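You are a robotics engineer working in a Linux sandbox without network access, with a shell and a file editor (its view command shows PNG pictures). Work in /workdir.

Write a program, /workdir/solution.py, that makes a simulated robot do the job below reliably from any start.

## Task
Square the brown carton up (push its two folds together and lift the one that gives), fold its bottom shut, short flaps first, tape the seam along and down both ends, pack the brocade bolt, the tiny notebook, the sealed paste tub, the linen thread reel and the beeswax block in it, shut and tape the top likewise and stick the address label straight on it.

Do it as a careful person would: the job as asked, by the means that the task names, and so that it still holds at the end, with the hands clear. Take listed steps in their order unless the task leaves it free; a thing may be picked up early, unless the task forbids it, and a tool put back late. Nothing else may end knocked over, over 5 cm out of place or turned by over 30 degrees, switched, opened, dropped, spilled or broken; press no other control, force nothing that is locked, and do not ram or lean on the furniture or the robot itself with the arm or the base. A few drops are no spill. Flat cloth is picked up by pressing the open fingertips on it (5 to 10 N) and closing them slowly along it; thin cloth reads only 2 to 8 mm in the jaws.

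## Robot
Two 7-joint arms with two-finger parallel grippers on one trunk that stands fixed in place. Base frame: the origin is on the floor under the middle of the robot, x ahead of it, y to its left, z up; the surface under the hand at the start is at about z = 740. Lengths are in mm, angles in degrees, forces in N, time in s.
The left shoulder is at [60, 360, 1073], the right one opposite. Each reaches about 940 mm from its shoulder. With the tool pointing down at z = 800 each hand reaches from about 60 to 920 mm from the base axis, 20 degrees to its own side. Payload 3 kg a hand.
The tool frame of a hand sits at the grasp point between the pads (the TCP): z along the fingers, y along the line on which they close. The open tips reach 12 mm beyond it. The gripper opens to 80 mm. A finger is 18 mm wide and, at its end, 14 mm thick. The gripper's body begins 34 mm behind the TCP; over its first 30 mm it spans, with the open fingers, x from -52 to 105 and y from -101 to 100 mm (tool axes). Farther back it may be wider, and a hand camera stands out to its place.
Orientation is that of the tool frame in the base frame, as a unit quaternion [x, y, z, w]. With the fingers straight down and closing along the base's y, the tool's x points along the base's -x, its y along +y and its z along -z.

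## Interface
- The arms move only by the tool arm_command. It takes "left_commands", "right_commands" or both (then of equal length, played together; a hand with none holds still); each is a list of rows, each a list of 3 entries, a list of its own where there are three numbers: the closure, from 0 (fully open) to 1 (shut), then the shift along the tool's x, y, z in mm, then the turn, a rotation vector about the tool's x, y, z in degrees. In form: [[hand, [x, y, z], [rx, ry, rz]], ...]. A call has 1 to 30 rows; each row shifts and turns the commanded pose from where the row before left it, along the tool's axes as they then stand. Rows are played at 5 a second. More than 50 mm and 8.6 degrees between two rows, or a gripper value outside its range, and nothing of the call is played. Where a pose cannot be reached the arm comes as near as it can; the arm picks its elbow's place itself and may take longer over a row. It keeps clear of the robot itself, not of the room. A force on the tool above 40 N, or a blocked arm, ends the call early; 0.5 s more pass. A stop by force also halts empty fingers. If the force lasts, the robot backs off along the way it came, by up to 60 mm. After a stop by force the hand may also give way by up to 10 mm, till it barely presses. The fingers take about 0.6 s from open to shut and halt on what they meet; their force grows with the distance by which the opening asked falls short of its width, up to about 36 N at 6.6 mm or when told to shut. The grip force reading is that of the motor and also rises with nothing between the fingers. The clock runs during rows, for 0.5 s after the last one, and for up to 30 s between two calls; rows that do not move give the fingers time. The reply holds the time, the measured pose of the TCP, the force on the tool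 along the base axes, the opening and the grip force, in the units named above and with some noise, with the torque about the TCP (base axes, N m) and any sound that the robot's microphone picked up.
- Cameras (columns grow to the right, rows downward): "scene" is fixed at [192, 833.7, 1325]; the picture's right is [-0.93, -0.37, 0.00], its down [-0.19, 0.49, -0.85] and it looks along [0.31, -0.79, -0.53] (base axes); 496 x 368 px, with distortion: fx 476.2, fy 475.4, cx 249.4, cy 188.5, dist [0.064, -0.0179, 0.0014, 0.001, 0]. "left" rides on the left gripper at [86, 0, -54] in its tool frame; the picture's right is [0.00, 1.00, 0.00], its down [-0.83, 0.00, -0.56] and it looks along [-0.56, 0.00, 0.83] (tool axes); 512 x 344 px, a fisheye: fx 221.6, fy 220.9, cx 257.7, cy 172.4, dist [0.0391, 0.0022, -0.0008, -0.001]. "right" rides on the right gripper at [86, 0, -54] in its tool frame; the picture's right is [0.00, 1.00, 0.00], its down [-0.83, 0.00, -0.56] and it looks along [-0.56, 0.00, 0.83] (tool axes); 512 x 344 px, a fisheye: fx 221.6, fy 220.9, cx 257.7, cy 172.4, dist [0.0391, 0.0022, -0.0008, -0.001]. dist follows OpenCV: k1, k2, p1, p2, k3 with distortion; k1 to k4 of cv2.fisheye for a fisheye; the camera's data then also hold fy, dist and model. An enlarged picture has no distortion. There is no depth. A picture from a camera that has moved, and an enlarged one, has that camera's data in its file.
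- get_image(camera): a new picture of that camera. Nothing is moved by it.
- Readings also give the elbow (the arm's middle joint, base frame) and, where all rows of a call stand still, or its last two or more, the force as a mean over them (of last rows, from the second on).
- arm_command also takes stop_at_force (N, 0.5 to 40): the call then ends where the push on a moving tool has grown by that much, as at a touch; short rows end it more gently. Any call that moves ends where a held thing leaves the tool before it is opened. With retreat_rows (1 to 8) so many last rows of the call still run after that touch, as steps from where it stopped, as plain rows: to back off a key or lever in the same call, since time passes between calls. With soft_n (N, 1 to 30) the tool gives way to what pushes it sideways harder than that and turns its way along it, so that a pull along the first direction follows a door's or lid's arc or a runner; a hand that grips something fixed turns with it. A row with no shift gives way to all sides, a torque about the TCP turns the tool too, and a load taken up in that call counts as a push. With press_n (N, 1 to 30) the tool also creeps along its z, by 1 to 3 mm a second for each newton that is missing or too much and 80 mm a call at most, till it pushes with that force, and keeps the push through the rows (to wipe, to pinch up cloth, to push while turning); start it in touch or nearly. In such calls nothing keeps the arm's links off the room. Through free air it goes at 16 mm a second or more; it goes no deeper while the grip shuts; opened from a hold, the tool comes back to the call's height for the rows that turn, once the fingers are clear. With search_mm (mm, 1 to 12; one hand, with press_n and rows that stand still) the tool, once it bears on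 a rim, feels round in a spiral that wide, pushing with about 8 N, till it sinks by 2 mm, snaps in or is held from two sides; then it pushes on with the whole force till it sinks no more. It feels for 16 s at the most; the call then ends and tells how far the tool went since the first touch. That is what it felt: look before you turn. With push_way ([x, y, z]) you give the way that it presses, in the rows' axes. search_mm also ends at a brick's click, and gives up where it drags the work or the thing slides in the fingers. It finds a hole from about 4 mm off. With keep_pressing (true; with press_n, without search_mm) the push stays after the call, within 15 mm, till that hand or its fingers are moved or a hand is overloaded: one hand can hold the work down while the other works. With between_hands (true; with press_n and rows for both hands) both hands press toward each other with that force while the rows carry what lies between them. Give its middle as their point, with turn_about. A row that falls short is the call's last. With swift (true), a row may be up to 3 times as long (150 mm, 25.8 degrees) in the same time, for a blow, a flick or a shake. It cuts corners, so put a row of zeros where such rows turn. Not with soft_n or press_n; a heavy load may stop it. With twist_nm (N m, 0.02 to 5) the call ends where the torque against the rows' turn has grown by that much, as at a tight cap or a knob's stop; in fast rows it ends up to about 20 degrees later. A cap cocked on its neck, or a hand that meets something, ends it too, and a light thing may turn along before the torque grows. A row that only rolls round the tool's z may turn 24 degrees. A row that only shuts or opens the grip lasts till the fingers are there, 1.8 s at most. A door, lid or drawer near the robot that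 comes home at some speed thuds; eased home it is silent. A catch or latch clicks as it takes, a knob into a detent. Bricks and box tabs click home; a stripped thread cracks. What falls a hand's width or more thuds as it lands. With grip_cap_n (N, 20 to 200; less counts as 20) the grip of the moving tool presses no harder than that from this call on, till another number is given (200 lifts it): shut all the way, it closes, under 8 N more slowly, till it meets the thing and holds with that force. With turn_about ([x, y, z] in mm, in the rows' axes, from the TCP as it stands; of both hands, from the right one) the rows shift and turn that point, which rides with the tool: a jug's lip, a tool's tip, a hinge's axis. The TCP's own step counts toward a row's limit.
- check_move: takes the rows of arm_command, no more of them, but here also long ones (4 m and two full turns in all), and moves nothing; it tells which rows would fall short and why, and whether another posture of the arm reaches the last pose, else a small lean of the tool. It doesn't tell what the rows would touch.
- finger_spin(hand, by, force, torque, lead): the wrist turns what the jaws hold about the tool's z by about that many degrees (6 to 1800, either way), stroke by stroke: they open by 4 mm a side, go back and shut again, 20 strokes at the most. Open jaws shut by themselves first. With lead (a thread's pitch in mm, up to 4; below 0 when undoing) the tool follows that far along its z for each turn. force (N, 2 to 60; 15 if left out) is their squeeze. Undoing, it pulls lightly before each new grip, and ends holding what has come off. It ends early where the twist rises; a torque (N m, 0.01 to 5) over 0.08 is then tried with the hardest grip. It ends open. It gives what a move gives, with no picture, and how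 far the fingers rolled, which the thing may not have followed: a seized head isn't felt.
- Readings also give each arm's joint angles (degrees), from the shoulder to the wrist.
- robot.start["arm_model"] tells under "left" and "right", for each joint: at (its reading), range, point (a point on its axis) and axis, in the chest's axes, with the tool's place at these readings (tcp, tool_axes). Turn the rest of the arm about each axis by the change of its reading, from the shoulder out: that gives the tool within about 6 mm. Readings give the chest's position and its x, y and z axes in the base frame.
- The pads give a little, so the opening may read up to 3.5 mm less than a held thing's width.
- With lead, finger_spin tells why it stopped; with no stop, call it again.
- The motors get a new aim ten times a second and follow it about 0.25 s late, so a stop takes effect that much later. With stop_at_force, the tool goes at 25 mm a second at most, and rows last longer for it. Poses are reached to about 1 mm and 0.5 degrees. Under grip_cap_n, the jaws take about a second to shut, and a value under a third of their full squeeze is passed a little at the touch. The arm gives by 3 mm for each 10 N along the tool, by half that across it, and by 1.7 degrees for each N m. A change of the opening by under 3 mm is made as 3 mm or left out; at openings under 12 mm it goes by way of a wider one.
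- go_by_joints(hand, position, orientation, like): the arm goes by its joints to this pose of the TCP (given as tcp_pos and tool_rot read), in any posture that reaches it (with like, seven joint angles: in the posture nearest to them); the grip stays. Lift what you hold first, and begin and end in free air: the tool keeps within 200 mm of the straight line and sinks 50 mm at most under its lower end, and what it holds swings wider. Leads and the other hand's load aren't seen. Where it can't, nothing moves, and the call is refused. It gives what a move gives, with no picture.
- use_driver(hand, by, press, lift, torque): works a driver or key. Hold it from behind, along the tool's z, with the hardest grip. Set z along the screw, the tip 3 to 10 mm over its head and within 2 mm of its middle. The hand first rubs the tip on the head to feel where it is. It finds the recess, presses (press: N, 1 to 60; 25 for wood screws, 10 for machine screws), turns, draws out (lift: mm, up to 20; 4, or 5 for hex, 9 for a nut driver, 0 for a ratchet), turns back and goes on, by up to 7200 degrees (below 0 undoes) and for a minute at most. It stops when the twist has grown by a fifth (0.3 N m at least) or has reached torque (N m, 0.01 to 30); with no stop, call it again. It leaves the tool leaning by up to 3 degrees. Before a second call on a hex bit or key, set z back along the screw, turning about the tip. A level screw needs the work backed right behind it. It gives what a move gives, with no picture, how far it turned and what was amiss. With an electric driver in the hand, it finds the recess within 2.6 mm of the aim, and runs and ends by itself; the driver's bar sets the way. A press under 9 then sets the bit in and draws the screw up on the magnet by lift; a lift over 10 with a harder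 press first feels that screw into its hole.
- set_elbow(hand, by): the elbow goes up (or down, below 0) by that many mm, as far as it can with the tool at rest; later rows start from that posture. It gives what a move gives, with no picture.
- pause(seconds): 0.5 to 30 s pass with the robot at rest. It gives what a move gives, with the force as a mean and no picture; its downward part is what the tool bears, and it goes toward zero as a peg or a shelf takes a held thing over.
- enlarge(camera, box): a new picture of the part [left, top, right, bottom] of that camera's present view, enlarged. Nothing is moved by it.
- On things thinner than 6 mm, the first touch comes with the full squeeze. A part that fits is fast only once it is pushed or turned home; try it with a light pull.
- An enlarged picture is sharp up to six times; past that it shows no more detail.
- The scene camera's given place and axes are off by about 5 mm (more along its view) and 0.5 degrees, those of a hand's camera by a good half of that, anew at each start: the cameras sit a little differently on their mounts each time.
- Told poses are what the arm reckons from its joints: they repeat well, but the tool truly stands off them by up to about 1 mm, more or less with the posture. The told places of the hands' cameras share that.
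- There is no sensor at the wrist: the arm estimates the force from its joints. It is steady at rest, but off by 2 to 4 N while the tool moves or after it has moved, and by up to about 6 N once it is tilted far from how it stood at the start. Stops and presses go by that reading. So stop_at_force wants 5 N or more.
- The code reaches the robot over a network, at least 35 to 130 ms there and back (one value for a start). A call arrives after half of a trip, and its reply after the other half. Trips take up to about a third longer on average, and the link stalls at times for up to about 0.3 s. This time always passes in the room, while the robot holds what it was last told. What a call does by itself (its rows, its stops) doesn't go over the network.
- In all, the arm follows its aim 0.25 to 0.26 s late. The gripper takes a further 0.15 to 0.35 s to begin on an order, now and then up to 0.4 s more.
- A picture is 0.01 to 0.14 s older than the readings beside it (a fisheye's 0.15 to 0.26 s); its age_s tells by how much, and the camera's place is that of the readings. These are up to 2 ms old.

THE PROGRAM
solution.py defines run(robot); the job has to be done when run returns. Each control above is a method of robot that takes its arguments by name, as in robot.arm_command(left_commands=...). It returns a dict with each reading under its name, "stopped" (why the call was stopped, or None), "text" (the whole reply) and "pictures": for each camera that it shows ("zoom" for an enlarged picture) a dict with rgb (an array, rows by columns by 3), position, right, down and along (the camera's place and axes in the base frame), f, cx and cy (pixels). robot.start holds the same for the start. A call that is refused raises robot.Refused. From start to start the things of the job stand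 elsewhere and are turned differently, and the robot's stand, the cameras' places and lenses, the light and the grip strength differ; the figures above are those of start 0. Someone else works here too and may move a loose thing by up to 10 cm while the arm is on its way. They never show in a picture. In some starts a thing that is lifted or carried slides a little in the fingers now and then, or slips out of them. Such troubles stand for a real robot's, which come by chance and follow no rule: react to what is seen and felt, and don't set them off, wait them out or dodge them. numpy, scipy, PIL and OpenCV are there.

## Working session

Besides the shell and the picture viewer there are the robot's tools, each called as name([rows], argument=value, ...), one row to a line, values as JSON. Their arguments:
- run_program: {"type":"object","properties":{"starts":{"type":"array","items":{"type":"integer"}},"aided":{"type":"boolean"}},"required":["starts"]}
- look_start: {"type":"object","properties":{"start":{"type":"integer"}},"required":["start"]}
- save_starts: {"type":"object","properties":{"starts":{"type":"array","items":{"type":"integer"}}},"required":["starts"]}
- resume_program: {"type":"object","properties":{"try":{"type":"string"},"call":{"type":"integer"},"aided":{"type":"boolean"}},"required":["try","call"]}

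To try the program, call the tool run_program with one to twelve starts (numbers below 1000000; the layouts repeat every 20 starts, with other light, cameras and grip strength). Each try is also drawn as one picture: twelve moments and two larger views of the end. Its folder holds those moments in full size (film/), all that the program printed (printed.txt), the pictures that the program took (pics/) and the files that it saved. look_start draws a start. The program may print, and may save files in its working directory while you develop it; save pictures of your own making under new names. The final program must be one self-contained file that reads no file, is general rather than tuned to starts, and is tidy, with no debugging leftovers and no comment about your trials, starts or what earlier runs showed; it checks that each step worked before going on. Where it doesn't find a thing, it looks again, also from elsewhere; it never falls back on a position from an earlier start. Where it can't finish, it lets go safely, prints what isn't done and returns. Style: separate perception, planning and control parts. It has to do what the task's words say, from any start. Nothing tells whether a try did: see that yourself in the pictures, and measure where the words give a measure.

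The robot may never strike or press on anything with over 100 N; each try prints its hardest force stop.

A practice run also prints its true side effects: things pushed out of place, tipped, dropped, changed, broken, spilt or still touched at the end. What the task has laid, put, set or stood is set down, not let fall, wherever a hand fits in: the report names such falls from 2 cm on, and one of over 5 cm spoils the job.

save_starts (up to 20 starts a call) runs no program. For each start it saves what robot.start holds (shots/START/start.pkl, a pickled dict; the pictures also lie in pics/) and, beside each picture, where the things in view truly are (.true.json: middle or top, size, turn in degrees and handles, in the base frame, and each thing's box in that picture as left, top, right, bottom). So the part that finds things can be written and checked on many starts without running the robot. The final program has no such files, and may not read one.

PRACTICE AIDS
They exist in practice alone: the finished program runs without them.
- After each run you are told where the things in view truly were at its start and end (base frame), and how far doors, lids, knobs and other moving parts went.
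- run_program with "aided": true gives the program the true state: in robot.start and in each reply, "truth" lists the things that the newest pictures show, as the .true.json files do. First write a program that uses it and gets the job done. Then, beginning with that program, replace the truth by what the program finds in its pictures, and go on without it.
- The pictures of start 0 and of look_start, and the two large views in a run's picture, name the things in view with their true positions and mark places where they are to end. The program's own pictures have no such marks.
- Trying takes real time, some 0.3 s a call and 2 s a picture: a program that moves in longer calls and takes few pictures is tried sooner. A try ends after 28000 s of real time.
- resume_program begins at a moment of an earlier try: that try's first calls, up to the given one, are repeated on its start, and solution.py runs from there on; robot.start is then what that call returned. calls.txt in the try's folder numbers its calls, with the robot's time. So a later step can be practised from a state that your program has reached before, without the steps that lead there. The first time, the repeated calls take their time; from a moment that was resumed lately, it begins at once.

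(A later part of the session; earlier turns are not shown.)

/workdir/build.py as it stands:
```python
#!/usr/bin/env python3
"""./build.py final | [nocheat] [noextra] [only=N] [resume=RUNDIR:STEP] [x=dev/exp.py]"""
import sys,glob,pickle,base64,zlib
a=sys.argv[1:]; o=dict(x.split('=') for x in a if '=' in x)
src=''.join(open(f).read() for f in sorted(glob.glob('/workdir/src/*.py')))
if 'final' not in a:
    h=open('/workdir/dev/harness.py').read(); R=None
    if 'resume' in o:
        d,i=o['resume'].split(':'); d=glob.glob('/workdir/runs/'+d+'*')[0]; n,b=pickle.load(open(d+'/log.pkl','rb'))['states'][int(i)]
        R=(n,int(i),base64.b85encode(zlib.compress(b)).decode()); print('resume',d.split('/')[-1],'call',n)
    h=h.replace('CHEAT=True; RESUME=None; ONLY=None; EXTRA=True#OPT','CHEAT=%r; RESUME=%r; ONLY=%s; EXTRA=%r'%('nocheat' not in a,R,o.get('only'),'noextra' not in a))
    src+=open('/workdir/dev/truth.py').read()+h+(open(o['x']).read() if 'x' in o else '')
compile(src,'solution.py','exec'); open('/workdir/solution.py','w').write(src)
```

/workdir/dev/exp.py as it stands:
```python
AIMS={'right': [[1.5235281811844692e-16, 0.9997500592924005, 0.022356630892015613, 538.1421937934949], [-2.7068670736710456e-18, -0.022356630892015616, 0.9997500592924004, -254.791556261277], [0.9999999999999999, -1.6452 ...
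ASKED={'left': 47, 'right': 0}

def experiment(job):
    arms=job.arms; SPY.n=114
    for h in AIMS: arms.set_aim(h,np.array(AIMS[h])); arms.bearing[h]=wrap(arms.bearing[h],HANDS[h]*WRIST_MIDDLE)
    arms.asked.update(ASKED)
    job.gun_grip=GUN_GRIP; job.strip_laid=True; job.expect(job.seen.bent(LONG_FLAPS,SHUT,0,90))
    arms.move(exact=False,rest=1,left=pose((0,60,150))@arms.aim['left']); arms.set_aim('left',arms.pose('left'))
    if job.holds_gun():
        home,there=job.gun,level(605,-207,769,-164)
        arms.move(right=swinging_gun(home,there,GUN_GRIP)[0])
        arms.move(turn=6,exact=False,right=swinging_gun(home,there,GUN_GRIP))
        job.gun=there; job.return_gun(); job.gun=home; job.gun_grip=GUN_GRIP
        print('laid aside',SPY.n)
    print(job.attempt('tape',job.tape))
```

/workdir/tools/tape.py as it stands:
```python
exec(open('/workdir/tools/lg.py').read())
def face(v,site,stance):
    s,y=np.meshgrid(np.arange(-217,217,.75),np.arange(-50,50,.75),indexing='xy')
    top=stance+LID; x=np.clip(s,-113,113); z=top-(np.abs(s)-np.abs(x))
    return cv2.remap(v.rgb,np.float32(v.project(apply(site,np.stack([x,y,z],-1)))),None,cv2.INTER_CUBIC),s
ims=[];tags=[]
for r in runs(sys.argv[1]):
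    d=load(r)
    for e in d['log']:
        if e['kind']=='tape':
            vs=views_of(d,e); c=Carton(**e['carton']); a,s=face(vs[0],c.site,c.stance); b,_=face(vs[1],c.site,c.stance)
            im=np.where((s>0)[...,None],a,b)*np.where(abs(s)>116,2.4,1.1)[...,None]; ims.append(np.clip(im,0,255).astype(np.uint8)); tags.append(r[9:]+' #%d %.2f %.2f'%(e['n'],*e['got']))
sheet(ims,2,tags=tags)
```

```bash
cd /workdir; cat src/h_job.py
```

```text
# =============================================================================
# Control: the steps of the job
# =============================================================================

TRIES = 4
CARRY_Z = 1010.0


class Job:
    """Each step begins with a look, acts, and raises Trouble unless it sees or feels that it worked."""

    def __init__(self, robot):
        self.arms = Arms(robot)
        self.eyes = Eyes(self.arms)
        self.room = self.site = None
        self.goods, self.packed = {}, []    # where each good was last seen, and the names of those in the carton
        self.guesses, self.seen = [], None  # what the carton may be like now, and what it was seen to be
        self.gun_grip = None                # the right hand in the gun's frame, while that is out of its place
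        self.strip_laid = False             # whether a strip of tape has been laid that is still to be looked at
        self.label_laid = None              # where the label lies on the carton, till it is pressed down all over
        self.taken_from = None              # where the left hand took the good that it carries

    def steps(self):
        return [("find the things", self.survey),
                ("square the carton up", self.square),
                ("stand it bottom up", self.stand_up),
                ("turn it lengthwise", self.turn_onto_site),
                ("fold its bottom shut", self.fold),
                ("tape its bottom", self.tape),
                ("tip it onto its end", partial(self.turn_over, TIP_OVER, BOTTOM_UP, ON_END)),
                ("set it upright", partial(self.turn_over, SET_UPRIGHT, ON_END, UPRIGHT)),
                ("spread its top flaps", self.spread),
                *[(f"pack the {stow.good.name}", partial(self.pack, stow)) for stow in STOWAGES],
                ("fold its top shut", self.fold),
                ("tape its top", self.tape),
                ("stick the label on", self.stick_label)]

    def attempt(self, name, step):
        """Try a step a few times. Gives None once it has worked, else the trouble of its best try."""
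        troubles = []
        for _ in range(TRIES):
            try:
                return step()
            except Trouble as trouble:
                print(f"Trouble while trying to {name}: {trouble}")
                troubles.append(trouble)
                self.withdraw()
        return max(troubles, key=lambda trouble: isinstance(trouble, Blemish))

    def withdraw(self):
        """Put back what is carried, let go, and bring both hands back the way their fingers point, and up."""
        arms = self.arms
        for hand in ("right", "left"):
            try:
                if hand == "right" and self.holds_gun():
                    arms.move(speed=15, exact=False, right=arms.aim[hand] @ pose((35, 0, 0)))
                    self.return_gun()
                if hand == "left" and self.taken_from is not None and arms.opening(hand) > 15:
                    self.put_back()
                if arms.opening(hand) > arms.asked[hand] + 1:
                    arms.jaws(hand, min(OPEN, arms.opening(hand) + 10), 3)
                back = arms.aim[hand] @ pose((0, 0, -35))
                up = within_reach(hand, raised(back, max(0, SAFE_Z - back[2, 3])))
                arms.move(speed=25, rest=1, exact=False, **{hand: [back, up]})
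            except Trouble as trouble:
                print(f"Trouble while withdrawing the {hand} hand: {trouble}")
        self.taken_from = None

    # Keeping track of the carton.

    def expect(self, *guesses):
        """Say what the carton may be like once the hands have been at it, the intended state first."""
        self.guesses, self.seen = list(guesses), None

    def sight_carton(self, views):
        """The carton as these views show it, or None."""
        carton, found = follow_carton(views, self.guesses, self.eyes.hands())
        self.seen = carton if found.support > 0.47 and found.count > 40 else None
        if self.seen:
            self.guesses = [carton]
        return self.seen

    def watch(self, *where):
        """Both hands' views of the carton, from opposite sides."""
        self.arms.go_look(**{hand: watching(side, self.guesses[0].middle, *where) for hand, side in HANDS.items()})
        views = self.eyes.look(*HANDS)
        self.sight_carton(views)
        self.arms.untwist(*HANDS)
        return views

    def carton(self):
        """The carton as it is now, looked at from several sides if need be."""
        for bearing in (55, 90, 125):
            if not self.seen:
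                self.watch(bearing)
        require(self.seen, "the carton is not to be seen in a known state")
        return self.seen

    # The steps.

    def survey(self):
        arms, eyes = self.arms, self.eyes
        shots = []
        for x in (400, 520, 300):
            arms.go_look(opening=OPEN, **{hand: survey_pose(side, x) for hand, side in HANDS.items()})
            shots += [eyes.shoot(hand) for hand in HANDS]
            views = eyes.views(shots)
            flat, board, gun = find_flat_carton(views), find_goods_board(views), find_gun(views)
            if not any(thing is None for thing in (flat, board, gun)):
                break
        else:
            raise Trouble("the carton, the goods' board or the tape gun is not to be seen")
        middle = Carton(LYING, flat.values).middle
        aside = {"left": viewing_goods(board), "right": viewing_gun(gun)}
        near = {}
        for hand, other in (("left", "right"), ("right", "left")):
            for view in trimming_poses(HANDS[hand], middle):
                arms.go_look(height=980, **{hand: view, other: aside[other]})
                shots.append(eyes.shoot(hand))
            near[other] = eyes.shoot(other)
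        eyes.trims = {}
        eyes.trims, flat = trim_cameras(eyes.views(shots), [hand for hand, _ in shots], flat.values)
        require(flat.support > 0.6, "the views of the flat carton do not agree")
        views = eyes.views(shots + list(near.values()))
        goods_view, gun_view = eyes.views([near["left"], near["right"]])
        self.room = Room(find_table(views), find_goods_board(views), find_gun([gun_view]))
        require(not any(thing is None for thing in vars(self.room).values()), "the table's layout is not clear")
        self.goods = find_goods([goods_view], self.room.goods_board)
        self.site = choose_site(self.room, self.goods)
        self.seen = Carton(LYING, vec(*flat.values, 0, 0, 0, 0))
        self.guesses = [self.seen]

    def hover(self, hands):
        """Bring the shut hands to hands(site) over the flat carton, looking till it stays put. Gives its frame."""
        for _ in range(TRIES):
            flat = self.carton().site
            self.arms.travel(height=950, opening=0, **hands(flat))
            carton = self.sight_carton(self.eyes.look(*HANDS)) or self.carton()
            if gap(flat, carton.site)[0] < 15:
                return carton.site
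        raise Trouble("the carton does not stay put")

    def slide_clear(self):
        """Slide the flat carton, if need be, to where the hands have room beside its folds."""
        if choose_flat(self.room, self.carton().site) is None:
            return
        start = self.hover(lambda flat: both(on_flat_carton, (flat, 130)))
        end = choose_flat(self.room, start)
        if end is not None:
            self.expect(self.seen.moved(end), self.seen)
            self.arms.move(**both(on_flat_carton, (start, 8)))
            self.arms.press(**both(on_flat_carton, (start, -3.5)))
            self.arms.move(speed=12, turn=3, rest=1, **both(on_flat_carton, (end, -3.5)))
            self.arms.move(rest=1, **both(on_flat_carton, (end, 130)))
            self.sight_carton(self.eyes.look(*HANDS))

    def square(self):
        arms = self.arms
        if self.carton().shear < 7:
            for _ in range(TRIES):
                self.slide_clear()
                flat = self.hover(lambda at: {"left": on_low_fold(at, -15, 130),
                                              "right": on_lifting_fold(at, 2, -15, 130)})
                if choose_flat(self.room, flat) is None:
                    break
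            carton, angle = self.seen, PARTED
            self.expect(carton.bent([SHEAR], angle, 2, 60))
            self.part_walls(flat)
        else:
            carton, flat, angle = self.seen, self.seen.site, self.seen.shear
            arms.travel(opening={"left": 0, "right": OPEN}, left=raised(off_rising_wall(flat, angle, -8), 150),
                        right=over_lifting_fold(flat, angle, -8, 150))
        self.expect(carton.bent([SHEAR], 83, 2, 110))
        self.raise_wall(flat, angle)
        require(self.carton().shear > 65, "the carton fell flat again")

    def part_walls(self, flat):
        """Push the two folds together and lift the one that gives, till the walls stay apart."""
        arms = self.arms
        arms.move(left=[on_low_fold(flat, -8, 4), on_low_fold(flat, -3)], rest=1,
                  right=[on_lifting_fold(flat, 2, -8, 5), on_lifting_fold(flat, 2, -3)])
        steps = ((2, 2.5), (5.5, 2.5), (5.5, 11), (11, 11), (16, 7), (20, 5), (26, 4), (32, 4), (38, 4))
        arms.move(speed=8, left=[on_low_fold(flat, push) for _, push in steps],
                  right=[on_lifting_fold(flat, *step) for step in steps])
        arms.move(left=on_low_fold(flat, 0),
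                  right=[on_lifting_fold(flat, *step) for step in ((28, 2), (18, 0), (12, -8))])

    def raise_wall(self, flat, angle):
        """Carry the lifted fold up and well past square, and hold it there: the card springs back."""
        arms = self.arms

        def backing(at):
            return off_rising_wall(drawn_aside(flat, angle, at), at)

        def holding(at):
            return over_lifting_fold(drawn_aside(flat, angle, at), at, 2, np.interp(at, (65, 90), (0, -2)))

        arms.move(opening={"right": OPEN}, left=off_rising_wall(flat, angle, -8),
                  right=over_lifting_fold(flat, angle, -8, 70))
        arms.move(speed=15, left=backing(angle), right=over_lifting_fold(flat, angle, -8, -1))
        angles = [angle, *np.arange(5 * (angle // 5) + 10, 101, 5)]
        arms.move(speed=5, left=[backing(at) for at in angles], right=[holding(at) for at in angles])
        away = pose(flat[:3, 0] * -25 + (0, 0, 25)) @ arms.aim["left"]
        arms.move(left=[away, put(flat, (-330, 0, 250), down(180))])
        arms.move(right=[holding(at) for at in range(105, 131, 5)], rest=30)
        arms.move(speed=25, right=[holding(at) for at in range(125, 89, -5)]
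                  + [pose(flat[:3, 0] * out + (0, 0, up)) @ holding(90) for out, up in ((30, 8), (60, 60))])

    def carry(self, roll, way):
        """Squeeze the carton between the hands, take it along the way and let it go."""
        arms, first, last = self.arms, way[0], way[-1]

        def hands(*steps):
            return both(roll.hand, *[(roll.carton(*at), push, rise) for at, push, rise in steps])

        arms.travel(opening=30, rest=0, **both(roll.beside, (first[0],)))
        arms.move(rest=1, **hands((first, -50, 100), (first, -28, 0)))
        arms.move(speed=10, rest=2, **hands((first, 4, 0)))
        arms.move(speed=30, turn=7, **hands(*[(at, 4, 0) for at in way[1:-1]]))
        arms.move(speed=20, rest=1, **hands((last, 4, 0)))
        away = hands((last, -15, 0), (last, -50, 20), (last, -70, 130))
        arms.move(**{hand: away[hand] + [roll.beside(side, last[0])] for hand, side in HANDS.items()})

    def stand_up(self):
        carton = self.carton()
        if carton.stance == LYING:
            stand = choose_stand(self.room, self.site)
            self.expect(carton.moved(stand, BOTTOM_UP).bent([SHEAR], carton.shear, 60, 100),
                        carton.bent([SHEAR], carton.shear, 40, 110))
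            grip_height = STAND_UP.heights[0] + STAND_UP.grip[1]
            start = carton.site @ pose((grip_height * cosd(carton.shear) / sind(carton.shear), 0, 0))
            self.carry(STAND_UP, STAND_UP.way(start, stand))
        require(self.carton().stance == BOTTOM_UP, "the carton does not stand")

    def off_site(self, carton):
        distance, angle = gap(carton.site, self.site)
        return distance > 18 or angle > 6

    def turn_onto_site(self):
        """Take the carton by a standing flap, and turn it so that its seam runs away from the robot."""
        arms = self.arms
        carton = self.carton()
        if self.off_site(carton):
            start = carton.site
            arms.travel(opening={"right": 40}, right=[on_standing_flap(start, 60), on_standing_flap(start, 0)])
            self.expect(carton.moved(self.site).bent([SHEAR], carton.shear, 60, 100), carton)
            require(arms.jaws("right", 0) > 0.8, "the fingers missed the flap")
            arms.move(turn=7, rest=1, right=[on_standing_flap(blend(start, self.site, share), 12)
                                             for share in np.linspace(0, 1, 7)] + [on_standing_flap(self.site, 0)])
            arms.jaws("right", 30)
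            arms.move(right=on_standing_flap(self.site, 60))
        require(not self.off_site(self.carton()), "the carton is not on its site")

    def slide_onto_site(self):
        """Slide the standing carton back between both hands, if it has been moved off its site."""
        carton = self.carton()
        if self.off_site(carton):
            roll, share = (TIP_OVER, 0) if carton.stance == BOTTOM_UP else (SET_UPRIGHT, 1)
            self.expect(carton.moved(self.site), carton)
            self.carry(roll, [(crosswise(blend(carton.site, self.site, part)), share, 0) for part in (0, 0.7, 1)])

    def fold(self):
        if self.carton().flaps(LONG_FLAPS).max() < 15:
            self.fold_short_flaps()
        self.crease_long_flaps()

    def fold_short_flaps(self):
        """Bend both short flaps in, far past level, so that they stay down."""
        arms = self.arms
        carton = self.carton()
        hands = partial(both, lambda side, x, height: at_short_flap(side, carton.site, carton.stance, x, height))
        wide = 142 - 60 * sind(min(0, carton.flaps(SHORT_FLAPS).min()))
        self.expect(carton.bent(SHORT_FLAPS, 90, -10, 110).bent([SHEAR], 90, 80, 100))
        arms.travel(opening=0, rest=0, **hands((wide, 105), (wide, 52)))
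        arms.move(opening=OPEN, rest=4, **hands((142, 52)))
        arms.move(speed=12, **hands((135, 48), (119, 35), (119, -36), (137, -36)))
        arms.call("pause", seconds=5)
        arms.move(**hands((119, -20), (119, 110)))
        require(self.carton().flaps(SHORT_FLAPS).min() > 65, "a short flap stands up again")

    def crease_long_flaps(self):
        """Bend both long flaps in at once, raising them first if they are spread. They spring half way back."""
        arms = self.arms
        carton = self.carton()
        hands = partial(both, lambda side, *step: creasing(side, carton.site, carton.stance, *step))
        edges = partial(both, lambda side, *step: at_long_flap_edge(side, carton.site, carton.stance, *step))
< truncated lines 287-397 >
...f check_gun(self):
        """See how the gun sits in the fingers, and allow for it if it has slid."""
        hand = self.arms.pose("right")
        gun = follow_handle(self.eyes.look("right"), hand @ inverse(self.gun_grip))
        require(gun is not None and 20 < self.arms.opening("right") < 25, "the gun does not sit well in the fingers")
        x, _, z = (inverse(gun) @ hand)[:3, 3]
        grip = pose((x, HANDLE_GRIP[1], z), ry(to_rotvec((inverse(gun) @ hand)[:3, :3] @ down(180).T)[1]) @ down(180))
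        if max(gap(grip, self.gun_grip)) > 2.5:
            self.gun_grip = grip
        require(max(gap(grip, GUN_GRIP)) < 16, "the gun has slid far in the fingers")

    def return_gun(self):
        arms, rest = self.arms, off_feeder(self.room.gun, self.room.gun)
        here, (lowest, *way) = arms.aim["right"], raising_gun(rest, self.gun_grip)
        arms.move(exact=False, right=within_reach("right", raised(here, max(0, 1100 - here[2, 3]))))
        arms.move(right=way_within_reach("right", arms.aim["right"], way[-1]) + [raised(way[-2], 20)])
        arms.move(speed=25, turn=6, right=[raised(hand, 2) for hand in way[-2::-1] + [lowest]])
        arms.move(right=raised(rest @ self.gun_grip, 0.5), options={"stop_at_force": 15})
        grip, self.gun_grip = min(GUN_GRIPS, key=lambda option: gap(option, self.gun_grip)[1]), None
        arms.jaws("right", 44, 2)
        self.shift_gun(rest, self.room.gun, grip)
        arms.move(right=raised(arms.aim["right"], 120))

    def lay_tape(self, carton):
        """One strip: up the far end, along the seam and down the near end, where the blade cuts it.

        On the end walls the gun gives way in the jaws, the more the weaker they grip. So the hand is
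        wrung against it, farther and farther, which keeps the roller pressed on.
        """
        arms, site, middle = self.arms, carton.site, carton.stance
        grip_force = arms.reading["right_grasp_force"]
        far_pitch = choose_far_pitch(self.room, site, middle, grip_force)
        far_wring = np.interp(grip_force, (23, 33), (np.interp(far_pitch, (FAR_PITCH, 41), (14, 9)), 5))
        near_wring = np.interp(grip_force, (23, 33), (9, 5))

        def gun(*steps):
            return [taping(site, middle, *step) @ self.gun_grip for step in steps]

        def on_end(end, pitch, *steps):
            return [taping(site, middle, end * AT_WALL, height, pitch, carton.shear - 90) @ self.gun_grip
                    @ turned(rz(end * angle)) for height, angle in steps]

        def check(where):
            require(20 < arms.opening("right") < 32, f"the gun has shifted in the fingers {where}")

        beside, behind = gun((130, 100, 20, 0, -200), (*BEHIND_CARTON[0], far_pitch))
        arms.move(rest=1, right=way_within_reach("right", arms.aim["right"], beside) + [behind])
        arms.settle("right")
        self.check_gun()
        arms.move(rest=1, right=gun(*[(*step, far_pitch) for step in BEHIND_CARTON]))
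        arms.settle("right")
        arms.move(speed=8, turn=2, right=on_end(1, far_pitch, (-TAIL - 6, 2), (-TAIL, 4), (-6, far_wring)))
        arms.move(speed=8, turn=5, rest=1, right=on_end(1, far_pitch, (3, 2)) + gun((116, 20, far_pitch), (106, 20, 0)))
        free = arms.force("right")[2]
        for height in (9, 6, 3, 0):
            arms.move(speed=7, rest=1, right=gun((105, height, 0)))
            if arms.force("right")[2] > free + 7:
                break
        arms.move(speed=8, rest=1, right=gun((80, height, 0)))
        check("at the far end")
        arms.move(left=[raised(arms.aim["left"], 68), pose(site[:3, 1] * 60) @ beside_seam(site, middle, 70),
                        beside_seam(site, middle, 10)])
        arms.press(left=beside_seam(site, middle, -9))
        arms.move(speed=15, rest=1, right=gun((50, height + 1, -12), (-110, height + 1, -12)))
        check("along the seam")
        arms.move(speed=10, turn=7, rest=1, right=gun((-116, height + 10, -20), (-124, height + 10, NEAR_PITCH),
                                                      (-134, 8, NEAR_PITCH), (-133, -6, NEAR_PITCH)))
        arms.move(speed=8, turn=2, right=on_end(-1, NEAR_PITCH, (-17, 4), (-TAIL - 2, near_wring)))
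        check("at the near end")
        arms.heard()
        for pitch in CUT_PITCHES:
            arms.move(speed=6, rest=1, right=on_end(-1, pitch, (-TAIL - 2, near_wring)))
            if "snap" in arms.heard():
                break
        self.strip_laid = True
        arms.move(speed=8, right=gun((-140, -TAIL - 2, pitch)))
        arms.move(right=gun((-145, 50, -20), (0, 100, 0, 0, -250)))

    def tape(self):
        if self.holds_gun():
            self.return_gun()
        elif self.gun_grip is not None:
            self.fetch_gun()
        if not self.strip_laid:
            self.slide_onto_site()
            carton = self.carton()
            self.expect(carton.bent(LONG_FLAPS, SHUT, 0, 90))
            carton = self.hold_shut(carton)
            self.lift_gun(self.reach_for_gun(), GUN_GRIP)
            self.lay_tape(carton)
            self.arms.move(left=pose((0, 30, 100)) @ self.arms.aim["left"])
            self.return_gun()
        self.strip_laid = False
        carton = Carton(self.guesses[0].stance, self.guesses[0].values)
        self.expect(carton.bent(LONG_FLAPS, SHUT))
        views = self.watch(yaw_of(carton.site) + 25, carton.stance + LID + 190)
        seam, tails = tape_cover(views, self.seen) if self.seen else (0, 0)
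        if seam < 0.7:
            self.expect(carton.bent(LONG_FLAPS, SHUT, 0, 90))
            raise Trouble("the tape does not hold the flaps down")
        if seam < 1 or tails < 1:
            raise Blemish("the tape has a gap or a short end")

    def turn_over(self, roll, before, after):
        carton = self.carton()
        if carton.stance == before:
            rolled = carton.moved(self.site, after)
            if after == UPRIGHT:
                rolled = rolled.bent([SHEAR], 180 - carton.shear).bent(LONG_FLAPS + SHORT_FLAPS, 0, -30, 30)
            self.expect(rolled, carton)
            self.carry(roll, roll.way(crosswise(carton.site), crosswise(self.site)))
        require(self.carton().stance == after, "the carton did not roll over")

    def spread(self):
        """Bend the long top flaps out and down, so that they stay out of the hand's way."""
        arms = self.arms
        carton = self.carton()
        hands = partial(both, lambda side, *step: spreading(side, carton.site, *step))
        inward = max(0, carton.flaps(LONG_FLAPS).max()) + 12
        self.expect(carton.bent(LONG_FLAPS, -90, -120, 20))
        arms.travel(opening=0, rest=0, **hands((-inward, 56, 70), (-inward,)))
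        arms.move(speed=13, **hands(*[(angle,) for angle in range(0, 151, 10)]))
        arms.call("pause", seconds=4)
        arms.move(speed=25, **hands((120,), (90,), (90, 56, 120)))
        require(self.carton().flaps(LONG_FLAPS).max() < -70, "a long flap stands up again")

    def look_for_goods(self, place, distance=340, reach=260):
        """Look around a place for the goods that are still to be packed, upright or toppled."""
        self.arms.go_look(height=CARRY_Z, left=viewing_goods(place, distance))
        wanted = [good for good in GOODS + TOPPLED if good.name not in self.packed]
        self.goods = find_goods(self.eyes.look("left"), place, wanted, reach)

    def lying(self, name):
        """The way that this good was last seen to lie, or None."""
        return next((good for good in self.goods if good.name == name), None)

    def look_on_flap(self, name, site):
        """Look whether a good has come to lie on the spread flap that it was carried over."""
        flap = site @ SPREAD_FLAP
        self.look_for_goods(flap, 280, 130)
        self.goods = {good: frame for good, frame in self.goods.items() if good.name == name
                      and oblong(HALF_LENGTH, FLAP / 2 + 5)(*apply(inverse(flap), frame[:3, 3])[:2]) < 0}
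        return self.lying(name)

    def search_for(self, name, site):
        board = self.room.goods_board
        for share, distance in ((0, 340), (0.3, 340), (0, 400), (-0.2, 300)):
            if not self.lying(name):
                self.look_for_goods(level(*blend(board, site, share)[:2, 3], BOARD_Z, 0), distance)
                self.goods = {good: frame for good, frame in self.goods.items()
                              if OPEN_CARTON(*apply(inverse(site), frame[:3, 3])[:2]) > 0}
        good = self.lying(name) or self.look_on_flap(name, site)
        require(good, f"the {name} is not to be seen")
        return good

    def reach_for(self, stow, site):
        """Bring the left hand close over a good, looking till it stays put. Gives its stowage and the grip."""
        arms = self.arms
        for _ in range(TRIES):
            good = self.search_for(stow.good.name, site)
            stowage = stow.lying_as(good)
            grip = choose_grip(stowage, self.goods, site)
            frame = self.goods.pop(good)
            arms.travel(height=CARRY_Z, opening=min(OPEN, grip.width + 26), left=raised(grip.hand, 35))
            found = follow_good(self.eyes.look("left"), good, frame, self.room.goods_board, self.goods.values())
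            if found is not None and norm(found[:2, 3] - frame[:2, 3]) < 12:
                return stowage, choose_grip(stowage, {**self.goods, good: found}, site, grip.hand)
        raise Trouble(f"the {stow.good.name} does not stay put")

    def put_back(self):
        """Set the good in the left hand down where it was taken from."""
        self.arms.travel(height=CARRY_Z, rest=0, left=raised(self.taken_from, 25))
        self.arms.move(left=self.taken_from, options={"stop_at_force": 10})

    def pack(self, stow):
        arms, name, site = self.arms, stow.good.name, self.carton().site
        stow, grip = self.reach_for(stow, site)
        if grip.opening < arms.asked["left"] - 3:
            arms.jaws("left", grip.opening, 2)
        require(arms.move(left=[raised(grip.hand, 30), grip.hand], options={"stop_at_force": 10}),
                "the fingers met something on their way down")
        require(abs(arms.jaws("left", 0, grip_cap_n=20) - grip.width + 1) < 5, "the fingers missed it")
        self.taken_from = grip.hand
        try:
            self.lower_into_carton(stow, grip, site)
        except Trouble:
            x, y, _ = apply(inverse(site), arms.reading["left_tcp_pos"])
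            if arms.jaws("left", 0) > grip.width - 8 or oblong(HALF_LENGTH, HALF_WIDTH)(x, y) > 0:
                raise
            require(not self.look_on_flap(name, site), "it slipped out of the fingers onto a flap")
            print(f"The {name} slipped out of the fingers into the carton.")
        self.taken_from = None
        self.packed.append(name)
        arms.jaws("left", grip.width + 7, 3)
        arms.move(rest=1, left=raised(arms.aim["left"], max(0, CARRY_Z - arms.aim["left"][2, 3])))

    def lower_into_carton(self, stow, grip, site):
        arms = self.arms
        arms.travel(height=CARRY_Z, left=raised(site @ grip.release, 150))
        self.expect(*self.guesses)
        site = (self.sight_carton(self.eyes.look("right")) or self.carton()).site
        for release in (site @ grip.release, site @ over_other_pile(grip.release)):
            arms.travel(height=release[2, 3] + 150, rest=0, left=raised(release, stow.highest + 25 - release[2, 3]))
            arms.move(left=release, options={"stop_at_force": 10})
            require(arms.opening("left") > grip.width - 8, "it slipped out of the fingers")
            if arms.pose("left")[2, 3] < stow.highest:
                return
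        raise Trouble("it meets something on its way into the carton")

    def take_label(self):
        """Pinch the label's corner and peel it off its feeder. Gives the frame where it lay."""
        arms = self.arms
        arms.go_look(opening={"left": 0, "right": 30}, right=viewing_gun(self.room.gun))
        label = find_label(self.eyes.look("right"), self.room.gun @ LABEL_ON_GUN)
        require(label is not None, "the label is not to be seen")
        arms.travel(height=960, rest=0, right=[on_label(label, 27, 50, 50), on_label(label, 27, 0, 30)])
        arms.move(speed=10, rest=1, right=on_label(label, 27))
        arms.jaws("right", 0)
        peel = ((27, 0, 4), (24, 0, 10), (24, 2, 20), (22, 5, 32), (18, 5, 50), (10, 0, 90))
        arms.move(speed=6, right=[on_label(label @ pose((0, y, 0)), slope, height) for slope, y, height in peel])
        return label

    def lay_label(self):
        """Hold the label just over its place, press its free end down with the left hand and let go."""
        arms, carton = self.arms, self.carton()
        place, label = carton.site @ LABEL_ON_LID, self.take_label()
        self.expect(carton)
        arms.move(rest=4, opening={"left": 0}, left=viewing_label(place),
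                  right=[on_label(label, 5, 170), on_label(place, 5, 90, 0, 15), on_label(place, 5, 45, 0, 15)])
        corner = arms.pose("right") @ inverse(arms.aim["right"]) @ held_corner(place, 5, 45, 15)
        slip = follow_held_label(self.eyes.look("left"), corner, self.eyes.hands())
        arms.settle("right")
        aim = place if slip is None else allowing_for(place, slip)
        arms.move(speed=6, turn=4, rest=2,
                  right=[on_label(aim, 5, 45, 0, 15), on_label(aim, 5, 22, 0, 15), on_label(aim, 5, 18)])
        arms.move(left=[pressing_label(place, 25, 17, height) for height in (60, 20)])
        arms.press(2, left=pressing_label(place, 25, 17, -3))
        self.label_laid = place
        arms.move(opening=14, rest=3, right=on_label(aim, 5, 22))
        arms.move(speed=6, right=on_label(aim @ pose((0, -40, 0)), 5, 22))
        arms.move(right=on_label(aim @ pose((0, -150, 0)), 5, 80))

    def stick_label(self):
        arms = self.arms
        if self.label_laid is None:
            self.lay_label()
        for x, y in ((-30, 17), (-30, -22), (30, -22)):
            arms.move(speed=25, left=[raised(arms.aim["left"], 18), pressing_label(self.label_laid, x, y, 12)])
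            arms.press(left=pressing_label(self.label_laid, x, y, -3))
        self.label_laid = None
        place = self.carton().site @ LABEL_ON_LID
        label = find_label(self.eyes.look(*HANDS), place)
        require(label is not None, "the label is not on the carton")
        require(abs(wrap(yaw_of(label) - yaw_of(place), 0, 180)) < 6, "the label is not straight")


def run(robot):
    job = Job(robot)
    steps, undone = job.steps(), []
    for i, (name, step) in enumerate(steps):
        trouble = job.attempt(name, step)
        if isinstance(trouble, Blemish):
            undone.append(f"{name} in full")
        elif trouble:
            undone += [name for name, _ in steps[i:]]
            break
    print("Not done: " + ", ".join(undone) + "." if undone else "The carton is packed, taped and labelled.")
```

```bash
cd /workdir; python3 tools/tape.py '081_*'; cat tools/lg.py
```

```text
"""log tools: exec(open('tools/lg.py').read()) or python3 tools/lg.py RUN FIRST LAST"""
import sys,pickle,glob,time
exec(''.join(open(f).read() for f in sorted(glob.glob('/workdir/src/*.py'))))
exec(open('/workdir/dev/truth.py').read())
_v=open('/workdir/tools/vis.py').read(); exec(_v[_v.index('def draw'):_v.index('def surveys')])
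def load(r): return pickle.load(open(sorted(glob.glob('/workdir/runs/%s/log.pkl'%r))[0],'rb'))
def runs(pat): return [f.split('/')[-2] for f in sorted(glob.glob('/workdir/runs/%s/log.pkl'%pat))]
def calls(d): return {e['n']:e for e in d['log'] if e['kind']=='call'}
def picture(d,n):
    p=dict(list(calls(d)[n]['pics'].values())[0]); p['rgb']=cv2.imdecode(np.frombuffer(p['rgb'],np.uint8),1); return p
def views_of(d,e): return [View(dict(picture(d,n),opening=reading(d,n)[h+'_opening']),t,g) for n,h,t,g in e['views']]
def hiding_of(e): return [(s,f) for f in e['hands'] for s in HAND_SHAPES]
def P(r,h): return pose(r[h+'_tcp_pos'],Rotation.from_quat(r[h+'_tool_rot']).as_matrix())
def I(v): return ' '.join('%d'%round(x) for x in v)
def show(d,a,b,hands=HANDS,joints=True,torque=False):
    for e in d['log']:
        if not a<=e['n']<=b: continue
        if e['kind']=='say': print('   ',e['text'])
        if e['kind']=='call' and e['name'] not in('get_image','enlarge'):
            r=e['r']; o='#%d t%.0f'%(e['n'],r['clock'])
            for h in hands:
                if h+'_commands' not in e['rows'] and e['name']=='arm_command': continue
                o+=' |%s %s'%(h[0].upper(),I(r[h+'_tcp_pos']))
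                if h in e.get('aim',{}): o+=' e(%s;%.0f)'%(I(P(r,h)[:3,3]-e['aim'][h][:3,3]),gap(P(r,h),e['aim'][h])[1])
                o+=' F(%s) o%.1f'%(I(r[h+'_force']),r[h+'_opening'])
                if torque: o+=' M(%.2f %.2f %.2f)'%tuple(r[h+'_torque'])
                if joints: o+=' q[%s]'%I(r[h+'_joint angles'])
            print(o,' / '.join(e['heard'])[:110])
def pics(d,ns,cols=3,s=1):
    sheet([cv2.resize(picture(d,n)['rgb'],None,fx=s,fy=s,interpolation=cv2.INTER_AREA if s<1 else cv2.INTER_CUBIC) for n in ns],cols,tags=ns)
if __name__=='__main__' and len(sys.argv)>3 and sys.argv[0].endswith('lg.py'):
    f=''.join(sys.argv[4:]); show(load(sys.argv[1]),int(sys.argv[2]),int(sys.argv[3]),[h for h in HANDS if h[0] in f] or HANDS,'q' in f,'m' in f)
def ang(d,*ns):
    c=calls(d)
    for n in ns:
        T={t['name']:t for t in c[n]['truth']}
        print('  @%d'%n,' '.join('%s=%.0f'%(''.join(w[0] for w in k.split()[2:4]),t['now']) for k,t in sorted(T.items()) if 'now' in t),[(I(t['centre']),t['yaw'],t['tilt']) for k,t in T.items() if k=='brown carton'])
def things(d,n,keys,F=np.eye(4)):
    print('  @%d'%n,' | '.join('%s %s y%d t%d'%(t['name'].split()[-1],I(apply(inverse(F),t['centre'])),t['yaw'],t['tilt']) for t in calls(d)[n]['truth'] if any(k in t['name'] for k in keys) and 'yaw' in t and 'centre' in t))
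def looks(d): return [e for e in d['log'] if e['kind']=='carton']
def state(d,i):
    return pickle.loads(d['states'][i][1])
def reading(d,n):
    c=calls(d)
    while 'right_tcp_pos' not in c[n]['r']: n-=1
    return c[n]['r']
def mkexp(run,step,n,body,extra=''):
    """dev/exp.py for resuming RUN at call n with the job state of STEP; aims as logged"""
    import subprocess
    d=load(run); c=calls(d); aims={}
    for k in sorted(c):
        if k<=n: aims.update(c[k].get('aim',{}))
    r=reading(d,n)
    src='AIMS=%r\nASKED=%r\n'%({h:a.tolist() for h,a in aims.items()},{h:(0 if r[h+'_opening']<2 or r[h+'_grasp_force']>12 else round(r[h+'_opening'])) for h in HANDS})+extra+'''
def experiment(job):
    arms=job.arms; SPY.n=%d
    for h in AIMS: arms.set_aim(h,np.array(AIMS[h])); arms.bearing[h]=wrap(arms.bearing[h],HANDS[h]*WRIST_MIDDLE)
    arms.asked.update(ASKED)
'''%n+''.join('    '+l+'\n' for l in body.strip('\n').split('\n'))
    open('/workdir/dev/exp.py','w').write(src)
    print(subprocess.run(['/workdir/build.py','nocheat','resume=%s:%d'%(run,step),'x=/workdir/dev/exp.py'],capture_output=True,text=True),'-> use call',n)
```

View /tmp/m.png

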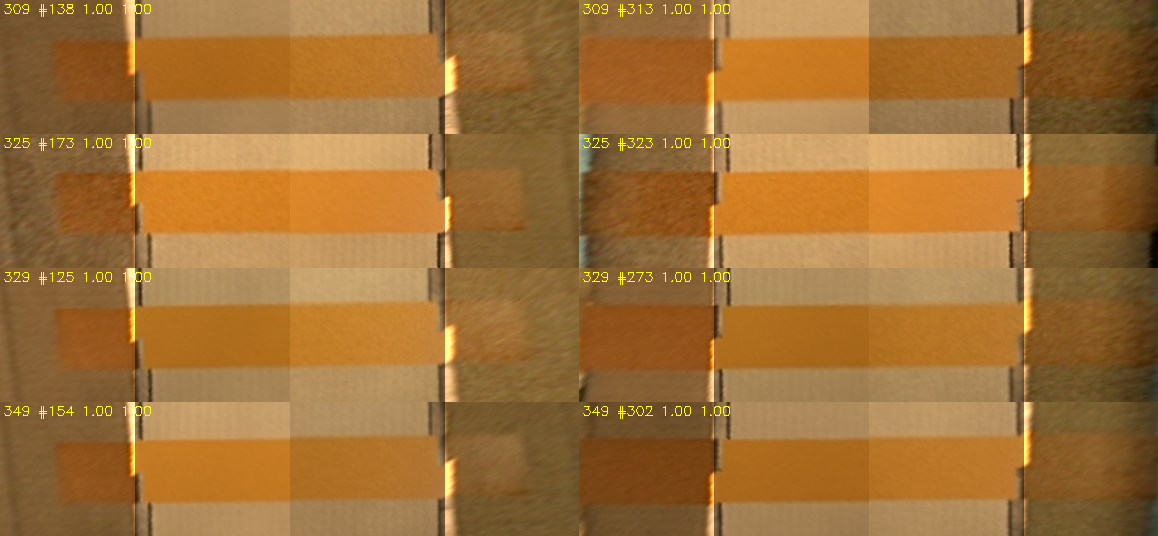

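```bash
cd /workdir; sed -n 285,400p src/h_job.py
```

```text
        hands = partial(both, lambda side, *step: creasing(side, carton.site, carton.stance, *step))
        edges = partial(both, lambda side, *step: at_long_flap_edge(side, carton.site, carton.stance, *step))
        outward = min(90, -carton.flaps(LONG_FLAPS).min())
        self.expect(carton.bent(LONG_FLAPS, 50 if outward < 20 else 25, -95, 90))
        if outward < 20:
            arms.travel(opening=OPEN, rest=0, **hands((-max(0, outward), -18)))
        else:
            arms.travel(opening=OPEN, rest=0, **edges((outward, -20)))
            arms.move(speed=12, **edges((outward, -1), *[(angle, 0) for angle in np.linspace(outward, 0, 10)[1:]]))
        arms.move(speed=10, **hands(*[(angle, 0) for angle in range(15, 76, 15)]))
        arms.press(0, **hands((90, 0), (90, 4)))
        arms.call("pause", seconds=4)
        arms.move(speed=25, **hands((70, 0), (45, -8), (20, -25), (0, -50)))
        require(self.carton().flaps(LONG_FLAPS).min() > 8, "a long flap did not take its fold")

    def hold_shut(self, carton):
        """Press both long flaps down with the left hand, and see where that has left the carton.

        If they stand steeply, the right hand folds one first.
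        """
        arms, site, middle = self.arms, carton.site, carton.stance
        shut = astride(site, middle, 90)
        if carton.flaps(LONG_FLAPS).min() > (20 if middle == BOTTOM_UP else 62):
            arms.go_look(right=watching(-1, carton.middle, 110))
            arms.travel(opening=OPEN, rest=0, left=raised(shut, 70))
            arms.move(speed=14, left=raised(shut, 16))
            arms.jaws("left", ASTRIDE_OPENING, 2)
            arms.press(2, left=raised(shut, -8))
        else:
            arc = (15, 30, 45, 60, 78)
            arms.travel(opening={"left": ASTRIDE_OPENING, "right": 0}, rest=0,
                        left=raised(astride(site, middle, 0, -110), 90), right=on_right_flap(site, middle, 0, -25))
            arms.move(speed=11, right=[on_right_flap(site, middle, angle) for angle in arc])
            arms.press(0, right=on_right_flap(site, middle, 90, 4))
            arms.move(left=astride(site, middle, 0, -25))
            arms.move(speed=11, left=[astride(site, middle, angle) for angle in arc])
            arms.press(2, left=[shut, raised(shut, -8)])
            arms.move(right=[on_right_flap(site, middle, 90, -40), pose((0, -90, 130)) @ arms.aim["right"]])
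            arms.go_look(right=watching(-1, carton.middle, 110))
        require(8 < arms.force("left")[2] < 36, "the flaps do not lie as they should under the left hand")
        shut = carton.bent(LONG_FLAPS, SHUT)
        self.expect(shut)
        held = self.sight_carton(self.eyes.look("right")) or shut
        self.expect(held.bent(LONG_FLAPS, SHUT, 0, 90))
        return held

    def holds_gun(self):
        return self.gun_grip is not None and self.arms.asked["right"] == 0 and self.arms.opening("right") > 15

    def look_for_gun(self, near):
        """The gun's frame, looked for around this one first."""
        for view in (viewing_gun(near), survey_pose(-1), survey_pose(-1, 560)):
            self.arms.go_look(opening=44, right=view)
            gun = find_gun(self.eyes.look("right"))
            self.arms.untwist("right")
            if gun is not None:
                on_board = GUN_BOARD(*apply(inverse(self.room.gun) @ gun, (35, 9, 0))[:2]) < 0
                return gun if on_board else raised(gun, TABLE_Z - BOARD_Z)
        raise Trouble("the tape gun is not to be seen")

    def reach_for_gun(self):
        """Bring the right hand over the gun's handle, looking till it stays put. Gives the gun's frame."""
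        gun = self.room.gun
        for _ in range(TRIES):
            before, gun = gun, self.look_for_gun(gun)
            if gap(before, gun)[0] < 40:
                self.arms.travel(height=900, right=raised(gun @ GUN_GRIP, 45))
                found = follow_handle(self.eyes.look("right"), gun)
                if found is not None and abs(apply(inverse(gun) @ found, HANDLE_GRIP)[1] - HANDLE_GRIP[1]) < 5:
                    return gun
        raise Trouble("the tape gun does not stay put")

    def grip_gun(self, hand):
        require(self.arms.move(right=hand, options={"stop_at_force": 12}), "the fingers met something beside the gun")
        require(20 < self.arms.jaws("right", 0) < 24, "the fingers missed the gun's handle")

    def shift_gun(self, start, end, grip):
        """Slide the gun a little way, by the top of its handle."""
        if gap(start, end)[0] > 3:
            self.grip_gun(raised(start @ grip, 12))
            self.arms.move(speed=12, rest=1, right=[raised(gun @ grip, height)
                                                    for gun, height in ((start, 15), (end, 15), (end, 12))])
            self.arms.jaws("right", 44, 2)

    def lift_gun(self, gun, grip):
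        """Gives the frame that it was lifted from."""
        clear = off_feeder(gun, self.room.gun)
        self.shift_gun(gun, clear, grip)
        self.grip_gun(clear @ grip)
        self.gun_grip = grip
        self.arms.move(speed=30, turn=6, right=raising_gun(clear, grip))
        return clear

    def fetch_gun(self):
        """Put the gun back in its place from where it has fallen, first pulling it away from the carton if need be."""
        site, gun = self.carton().site, self.look_for_gun(self.room.gun)
        for _ in range(TRIES):
            gun = self.look_for_gun(gun)
            if np.all(gap(gun, self.room.gun) < vec(20, 10)):
                self.gun_grip = None
                return
            grip = choose_gun_grip(self.room, gun, site)
            require(grip is not None, "the tape gun has fallen where the hand cannot get at it")
            self.arms.travel(right=raised(gun @ grip, 45))
            if grip[0, 3] < HANDLE_GRIP[0]:
                self.shift_gun(gun, pose(site[:3, 1] * -25) @ gun, grip)
            else:
                self.arms.move(turn=6, exact=False, right=swinging_gun(self.lift_gun(gun, grip), self.room.gun, grip))
                self.return_gun()
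                return
        raise Trouble("the tape gun does not come clear of the carton")

    def check_gun(self):
        """See how the gun sits in the fingers, and allow for it if it has slid."""
        hand = self.arms.pose("right")
        gun = follow_handle(self.eyes.look("right"), hand @ inverse(self.gun_grip))
```

```bash
cd /workdir; cat src/g_arms.py; python3 tools/lg.py 081_start349 12 30 q
```

```text
# =============================================================================
# Control: the arms and their cameras
# =============================================================================

OPEN = 80.0
SAFE_Z = 1060.0         # a TCP height at which a hand passes over everything on the table
LONGEST_ROW = vec(49, 8.5)


def bearing_and_lean(hand_pose):
    """Split a hand's rotation into from_rotvec(lean) @ down(bearing)."""
    z = hand_pose[:3, 2]
    lean = unit(np.cross((0, 0, -1), z)) * math.degrees(math.acos(np.clip(-z[2], -1, 1)))
    return yaw_of(from_rotvec(-lean) @ hand_pose[:3, :3]), lean


def paced(ways, speed, turn, landing=8.0, gain=14.0):
    """One pose a row for each hand, along ways that they cover together; slower at corners and ends."""
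    legs = []
    for i in range(len(next(iter(ways.values()))) - 1):
        gaps = np.array([gap(way[i], way[i + 1]) for way in ways.values()])
        length = max(gaps[:, 0].max(), gaps[:, 1].max() * speed / turn)
        if length > 0.05:
            legs.append((i, length, np.array([way[i + 1][:3, 3] - way[i][:3, 3] for way in ways.values()]) / length))
    paces = [gain] + [min(speed, gain / max(1e-3, np.linalg.norm(after[2] - before[2], axis=1).max()))
                      for before, after in zip(legs, legs[1:])] + [landing / 2]
    for k in range(len(legs) - 1, 0, -1):
        paces[k] = min(paces[k], math.sqrt(paces[k + 1] ** 2 + 2 * gain * legs[k][1]))
    rows = {hand: [] for hand in ways}
    for k, (i, length, _) in enumerate(legs):
        marks = np.linspace(0, length, 41)
        middles = (marks[1:] + marks[:-1]) / 2
        braking = 0.6 * gain if k == len(legs) - 1 else gain
        pace = np.minimum(np.sqrt(paces[k] ** 2 + 2 * gain * middles),
                          np.sqrt(paces[k + 1] ** 2 + 2 * braking * (length - middles)))
        clock = np.concatenate([[0], np.cumsum(np.diff(marks) / np.minimum(pace, speed))])
        count = max(1, math.ceil(clock[-1] - 1e-3))
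        for share in np.interp(np.linspace(0, clock[-1], count + 1)[1:], clock, marks) / length:
            for hand, way in ways.items():
                rows[hand].append(blend(way[i], way[i + 1], share))
    return rows


class Arms:
    """Moves the hands through poses in the base frame, and keeps the latest readings."""

    def __init__(self, robot):
        self.robot, self.reading = robot, robot.start
        self.aim = {hand: self.pose(hand) for hand in HANDS}
        self.bearing = {hand: wrap(bearing_and_lean(self.aim[hand])[0], side * WRIST_MIDDLE)
                        for hand, side in HANDS.items()}
        self.asked = dict.fromkeys(HANDS, OPEN)
        self.sounds = []

    def pose(self, hand):
        return pose(self.reading[hand + "_tcp_pos"], Rotation.from_quat(self.reading[hand + "_tool_rot"]).as_matrix())

    def force(self, hand):
        return vec(*self.reading[hand + "_force"])

    def opening(self, hand):
        return self.reading[hand + "_opening"]

    def call(self, name, **arguments):
        try:
            reply = getattr(self.robot, name)(**arguments)
        except self.robot.Refused as refusal:
            raise Trouble(f"{name} was refused: {refusal}") from None
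        if "left_tcp_pos" in reply:
            self.reading = reply
        for line in reply["text"].splitlines():
            if line.startswith("heard:"):
                self.sounds += line[6:].replace(",", " ").split()
        return reply

    def heard(self):
        """The sounds since this was last asked."""
        sounds, self.sounds = self.sounds, []
        return sounds

    def set_aim(self, hand, aim):
        self.aim[hand] = aim
        self.bearing[hand] = wrap(bearing_and_lean(aim)[0], self.bearing[hand])

    def settle(self, *hands):
        """In free air: allow for most of what these hands stand off their aims."""
        for hand in hands:
            self.set_aim(hand, blend(self.aim[hand], self.pose(hand), 0.6))

    def play(self, rows, options, exact):
        """One call with these poses as its rows. False if it ended at the touch that was asked for."""
        commands, before = {}, dict(self.aim)
        for hand, poses in rows.items():
            steps = [inverse(first) @ second for first, second in zip([before[hand]] + poses, poses)]
            commands[hand + "_commands"] = [
                [1 - self.asked[hand] / OPEN, step[:3, 3].tolist(), to_rotvec(step[:3, :3]).tolist()] for step in steps]
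        stopped = self.call("arm_command", **commands, **options)["stopped"]
        short = []
        for hand, poses in rows.items():
            distance, angle = gap(poses[-1], self.pose(hand))
            if stopped or distance > 6 + 0.5 * norm(self.force(hand)) or angle > 6:
                nearest = min(range(len(poses)), key=lambda i: sum(gap(poses[i], self.pose(hand))))
                poses = poses[:nearest + 1] + [self.pose(hand)]
                short.append(hand)
            for aim in poses:
                self.set_aim(hand, aim)
        if stopped and "stop_at_force" in options:
            return False
        require(not stopped, stopped)
        require(not (short and exact), f"the {' and '.join(short)} hand fell short")
        return True

    def move(self, speed=45, turn=8, rest=0, opening=None, options=None, exact=True, **ways):
        """Take each hand through its pose or poses, at up to `speed` mm and `turn` degrees a row.

        `rest` still rows follow. `opening` is one for all these hands, or a dict by hand.
        Unless the move is `exact`, a hand may end short of its pose.
        """
        ways = {hand: way if isinstance(way, list) else [way] for hand, way in ways.items()}
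        if opening is not None:
            self.asked.update(opening if isinstance(opening, dict) else dict.fromkeys(ways, opening))
        count = max(map(len, ways.values()))
        ways = {hand: [self.aim[hand]] + way + way[-1:] * (count - len(way)) for hand, way in ways.items()}
        rows = paced(ways, speed, turn)
        rows = {hand: (rows[hand] + way[-1:] * rest) or way[-1:] for hand, way in ways.items()}
        while any(rows.values()):
            if not self.play({hand: poses[:30] for hand, poses in rows.items()}, options or {}, exact):
                return False
            rows = {hand: poses[30:] for hand, poses in rows.items()}
            if any(poses and np.any(gap(self.aim[hand], poses[0]) > LONGEST_ROW) for hand, poses in rows.items()):
                bridge = paced({hand: [self.aim[hand], poses[0]] for hand, poses in rows.items()}, speed, turn)
                rows = {hand: bridge[hand] + poses[1:] for hand, poses in rows.items()}
        return True

    def press(self, rest=1, **ways):
        """Bring the hands onto something rigid, so slowly that they do not knock on it."""
        self.move(speed=3, rest=rest, **ways)

    def jaws(self, hand, opening, rest=1, **options):
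        self.move(opening=opening, rest=rest, options=options, **{hand: self.aim[hand]})
        return self.opening(hand)

    def way_over(self, hand, goal, height):
        """Up, across and down to the goal, the wrist turning the way that its range allows."""
        start = self.aim[hand]
        bearing, lean = bearing_and_lean(goal)
        first = vec(*start[:2, 3], max(start[2, 3], height), self.bearing[hand], *bearing_and_lean(start)[1])
        last = vec(*goal[:2, 3], max(goal[2, 3], height), wrap(bearing, HANDS[hand] * WRIST_MIDDLE), *lean)
        return [within_reach(hand, pose(v[:3], from_rotvec(v[4:]) @ down(v[3])))
                for v in np.linspace(first, last, 4)] + [goal]

    def travel(self, height=SAFE_Z, rest=1, opening=None, exact=True, **goals):
        """Take each hand through free air to its pose, or to the first of its poses and on through them."""
        ways = {}
        for hand, goal in goals.items():
            goal = goal if isinstance(goal, list) else [goal]
            ways[hand] = self.way_over(hand, goal[0], height) + goal[1:]
        self.move(rest=rest, opening=opening, exact=exact, **ways)
        self.settle(*goals)

    def go_look(self, height=SAFE_Z, opening=None, **goals):
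        """Travel as near to these viewing poses as the arms reach."""
        self.travel(height, 1, opening, False, **{hand: within_reach(hand, goal) for hand, goal in goals.items()})

    def untwist(self, *hands):
        """High in free air: bring a shoulder that has wound up back to a plain posture."""
        for hand in hands:
            here, joints = self.pose(hand), self.reading[hand + "_joint angles"]
            if abs(joints[2]) > 45:
                with suppress(Trouble):
                    self.call("go_by_joints", hand=hand, position=here[:3, 3].tolist(),
                              orientation=Rotation.from_matrix(here[:3, :3]).as_quat().tolist(),
                              like=[wrap(joints[0] + joints[2]), 0, 0, joints[3], 0, *joints[5:]])
                    self.set_aim(hand, here)


class Eyes:
    """Takes the hand cameras' pictures, and knows each camera's colour gains and its trim on the mount."""

    def __init__(self, arms):
        self.arms, self.gains, self.trims = arms, {}, {}

    def shoot(self, hand):
        picture = dict(self.arms.call("get_image", camera=hand)["pictures"][hand], opening=self.arms.opening(hand))
        if hand not in self.gains:
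            self.gains[hand] = colour_gains(View(picture))
        return hand, picture

    def views(self, shots):
        return [View(picture, self.trims.get(hand), self.gains[hand]) for hand, picture in shots]

    def look(self, *hands):
        return self.views([self.shoot(hand) for hand in hands])

    def hands(self):
        return [(shape, self.arms.pose(hand)) for hand in HANDS for shape in HAND_SHAPES]


#13 t31 |L 700 353 1011 e(0 -1 1;0) F(0 0 -1) o80.0 q[-126 -44 111 94 40 78 -24] |R 648 -39 975 e(1 0 0;0) F(2 -1 0) o80.0 q[23 26 10 98 -22 57 -45] 
#15 t35 |L 700 353 1010 e(0 0 0;0) F(0 1 0) o80.0 q[-126 -44 111 94 40 78 -23] |R 648 -60 975 e(0 0 -1;0) F(1 -2 0) o80.0 q[8 21 21 111 -24 39 -117] 
    STEP 1 square the carton up
#18 t48 |L 667 53 890 e(0 0 -1;0) F(0 0 -1) o0.0 q[-138 -36 162 96 14 50 -64] |R 690 -135 894 e(0 1 0;0) F(1 -1 -1) o0.0 q[11 33 10 99 -8 48 -73] 
#21 t50 |L 666 52 838 e(0 0 69;0) F(0 1 0) o0.0 q[-139 -41 164 96 15 46 -64] |R 690 -136 818 e(0 0 45;0) F(0 -1 0) o0.0 q[11 41 9 99 -9 41 -72] 
    withdraw
#23 t54 |R 691 -136 1060 e(2 0 0;0) F(0 -1 -1) o0.0 q[9 22 13 90 -5 68 -75] 
#24 t57 |L 666 53 1060 e(0 1 0;0) F(1 1 -2) o0.0 q[-129 -27 150 87 14 70 -64] 
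#25 t59 |L 693 127 1133 e(0 0 0;0) F(0 1 -1) o0.0 q[-132 -30 138 75 29 88 -119] |R 487 -169 1134 e(1 0 1;0) F(1 0 0) o0.0 q[8 -22 12 134 13 59 -40] 
#28 t65 |L 693 127 1133 F(1 1 0) o0.0 q[16 24 2 76 9 83 -109] |R 487 -169 1133 F(1 -2 -2) o0.0 q[8 -22 12 134 13 59 -40] 
#29 t69 |L 666 54 892 e(0 1 0;0) F(1 1 0) o0.0 q[30 34 -4 96 3 49 -58] |R 690 -137 895 e(0 -1 0;0) F(1 -1 0) o0.0 q[10 33 11 99 -9 49 -72] 
```

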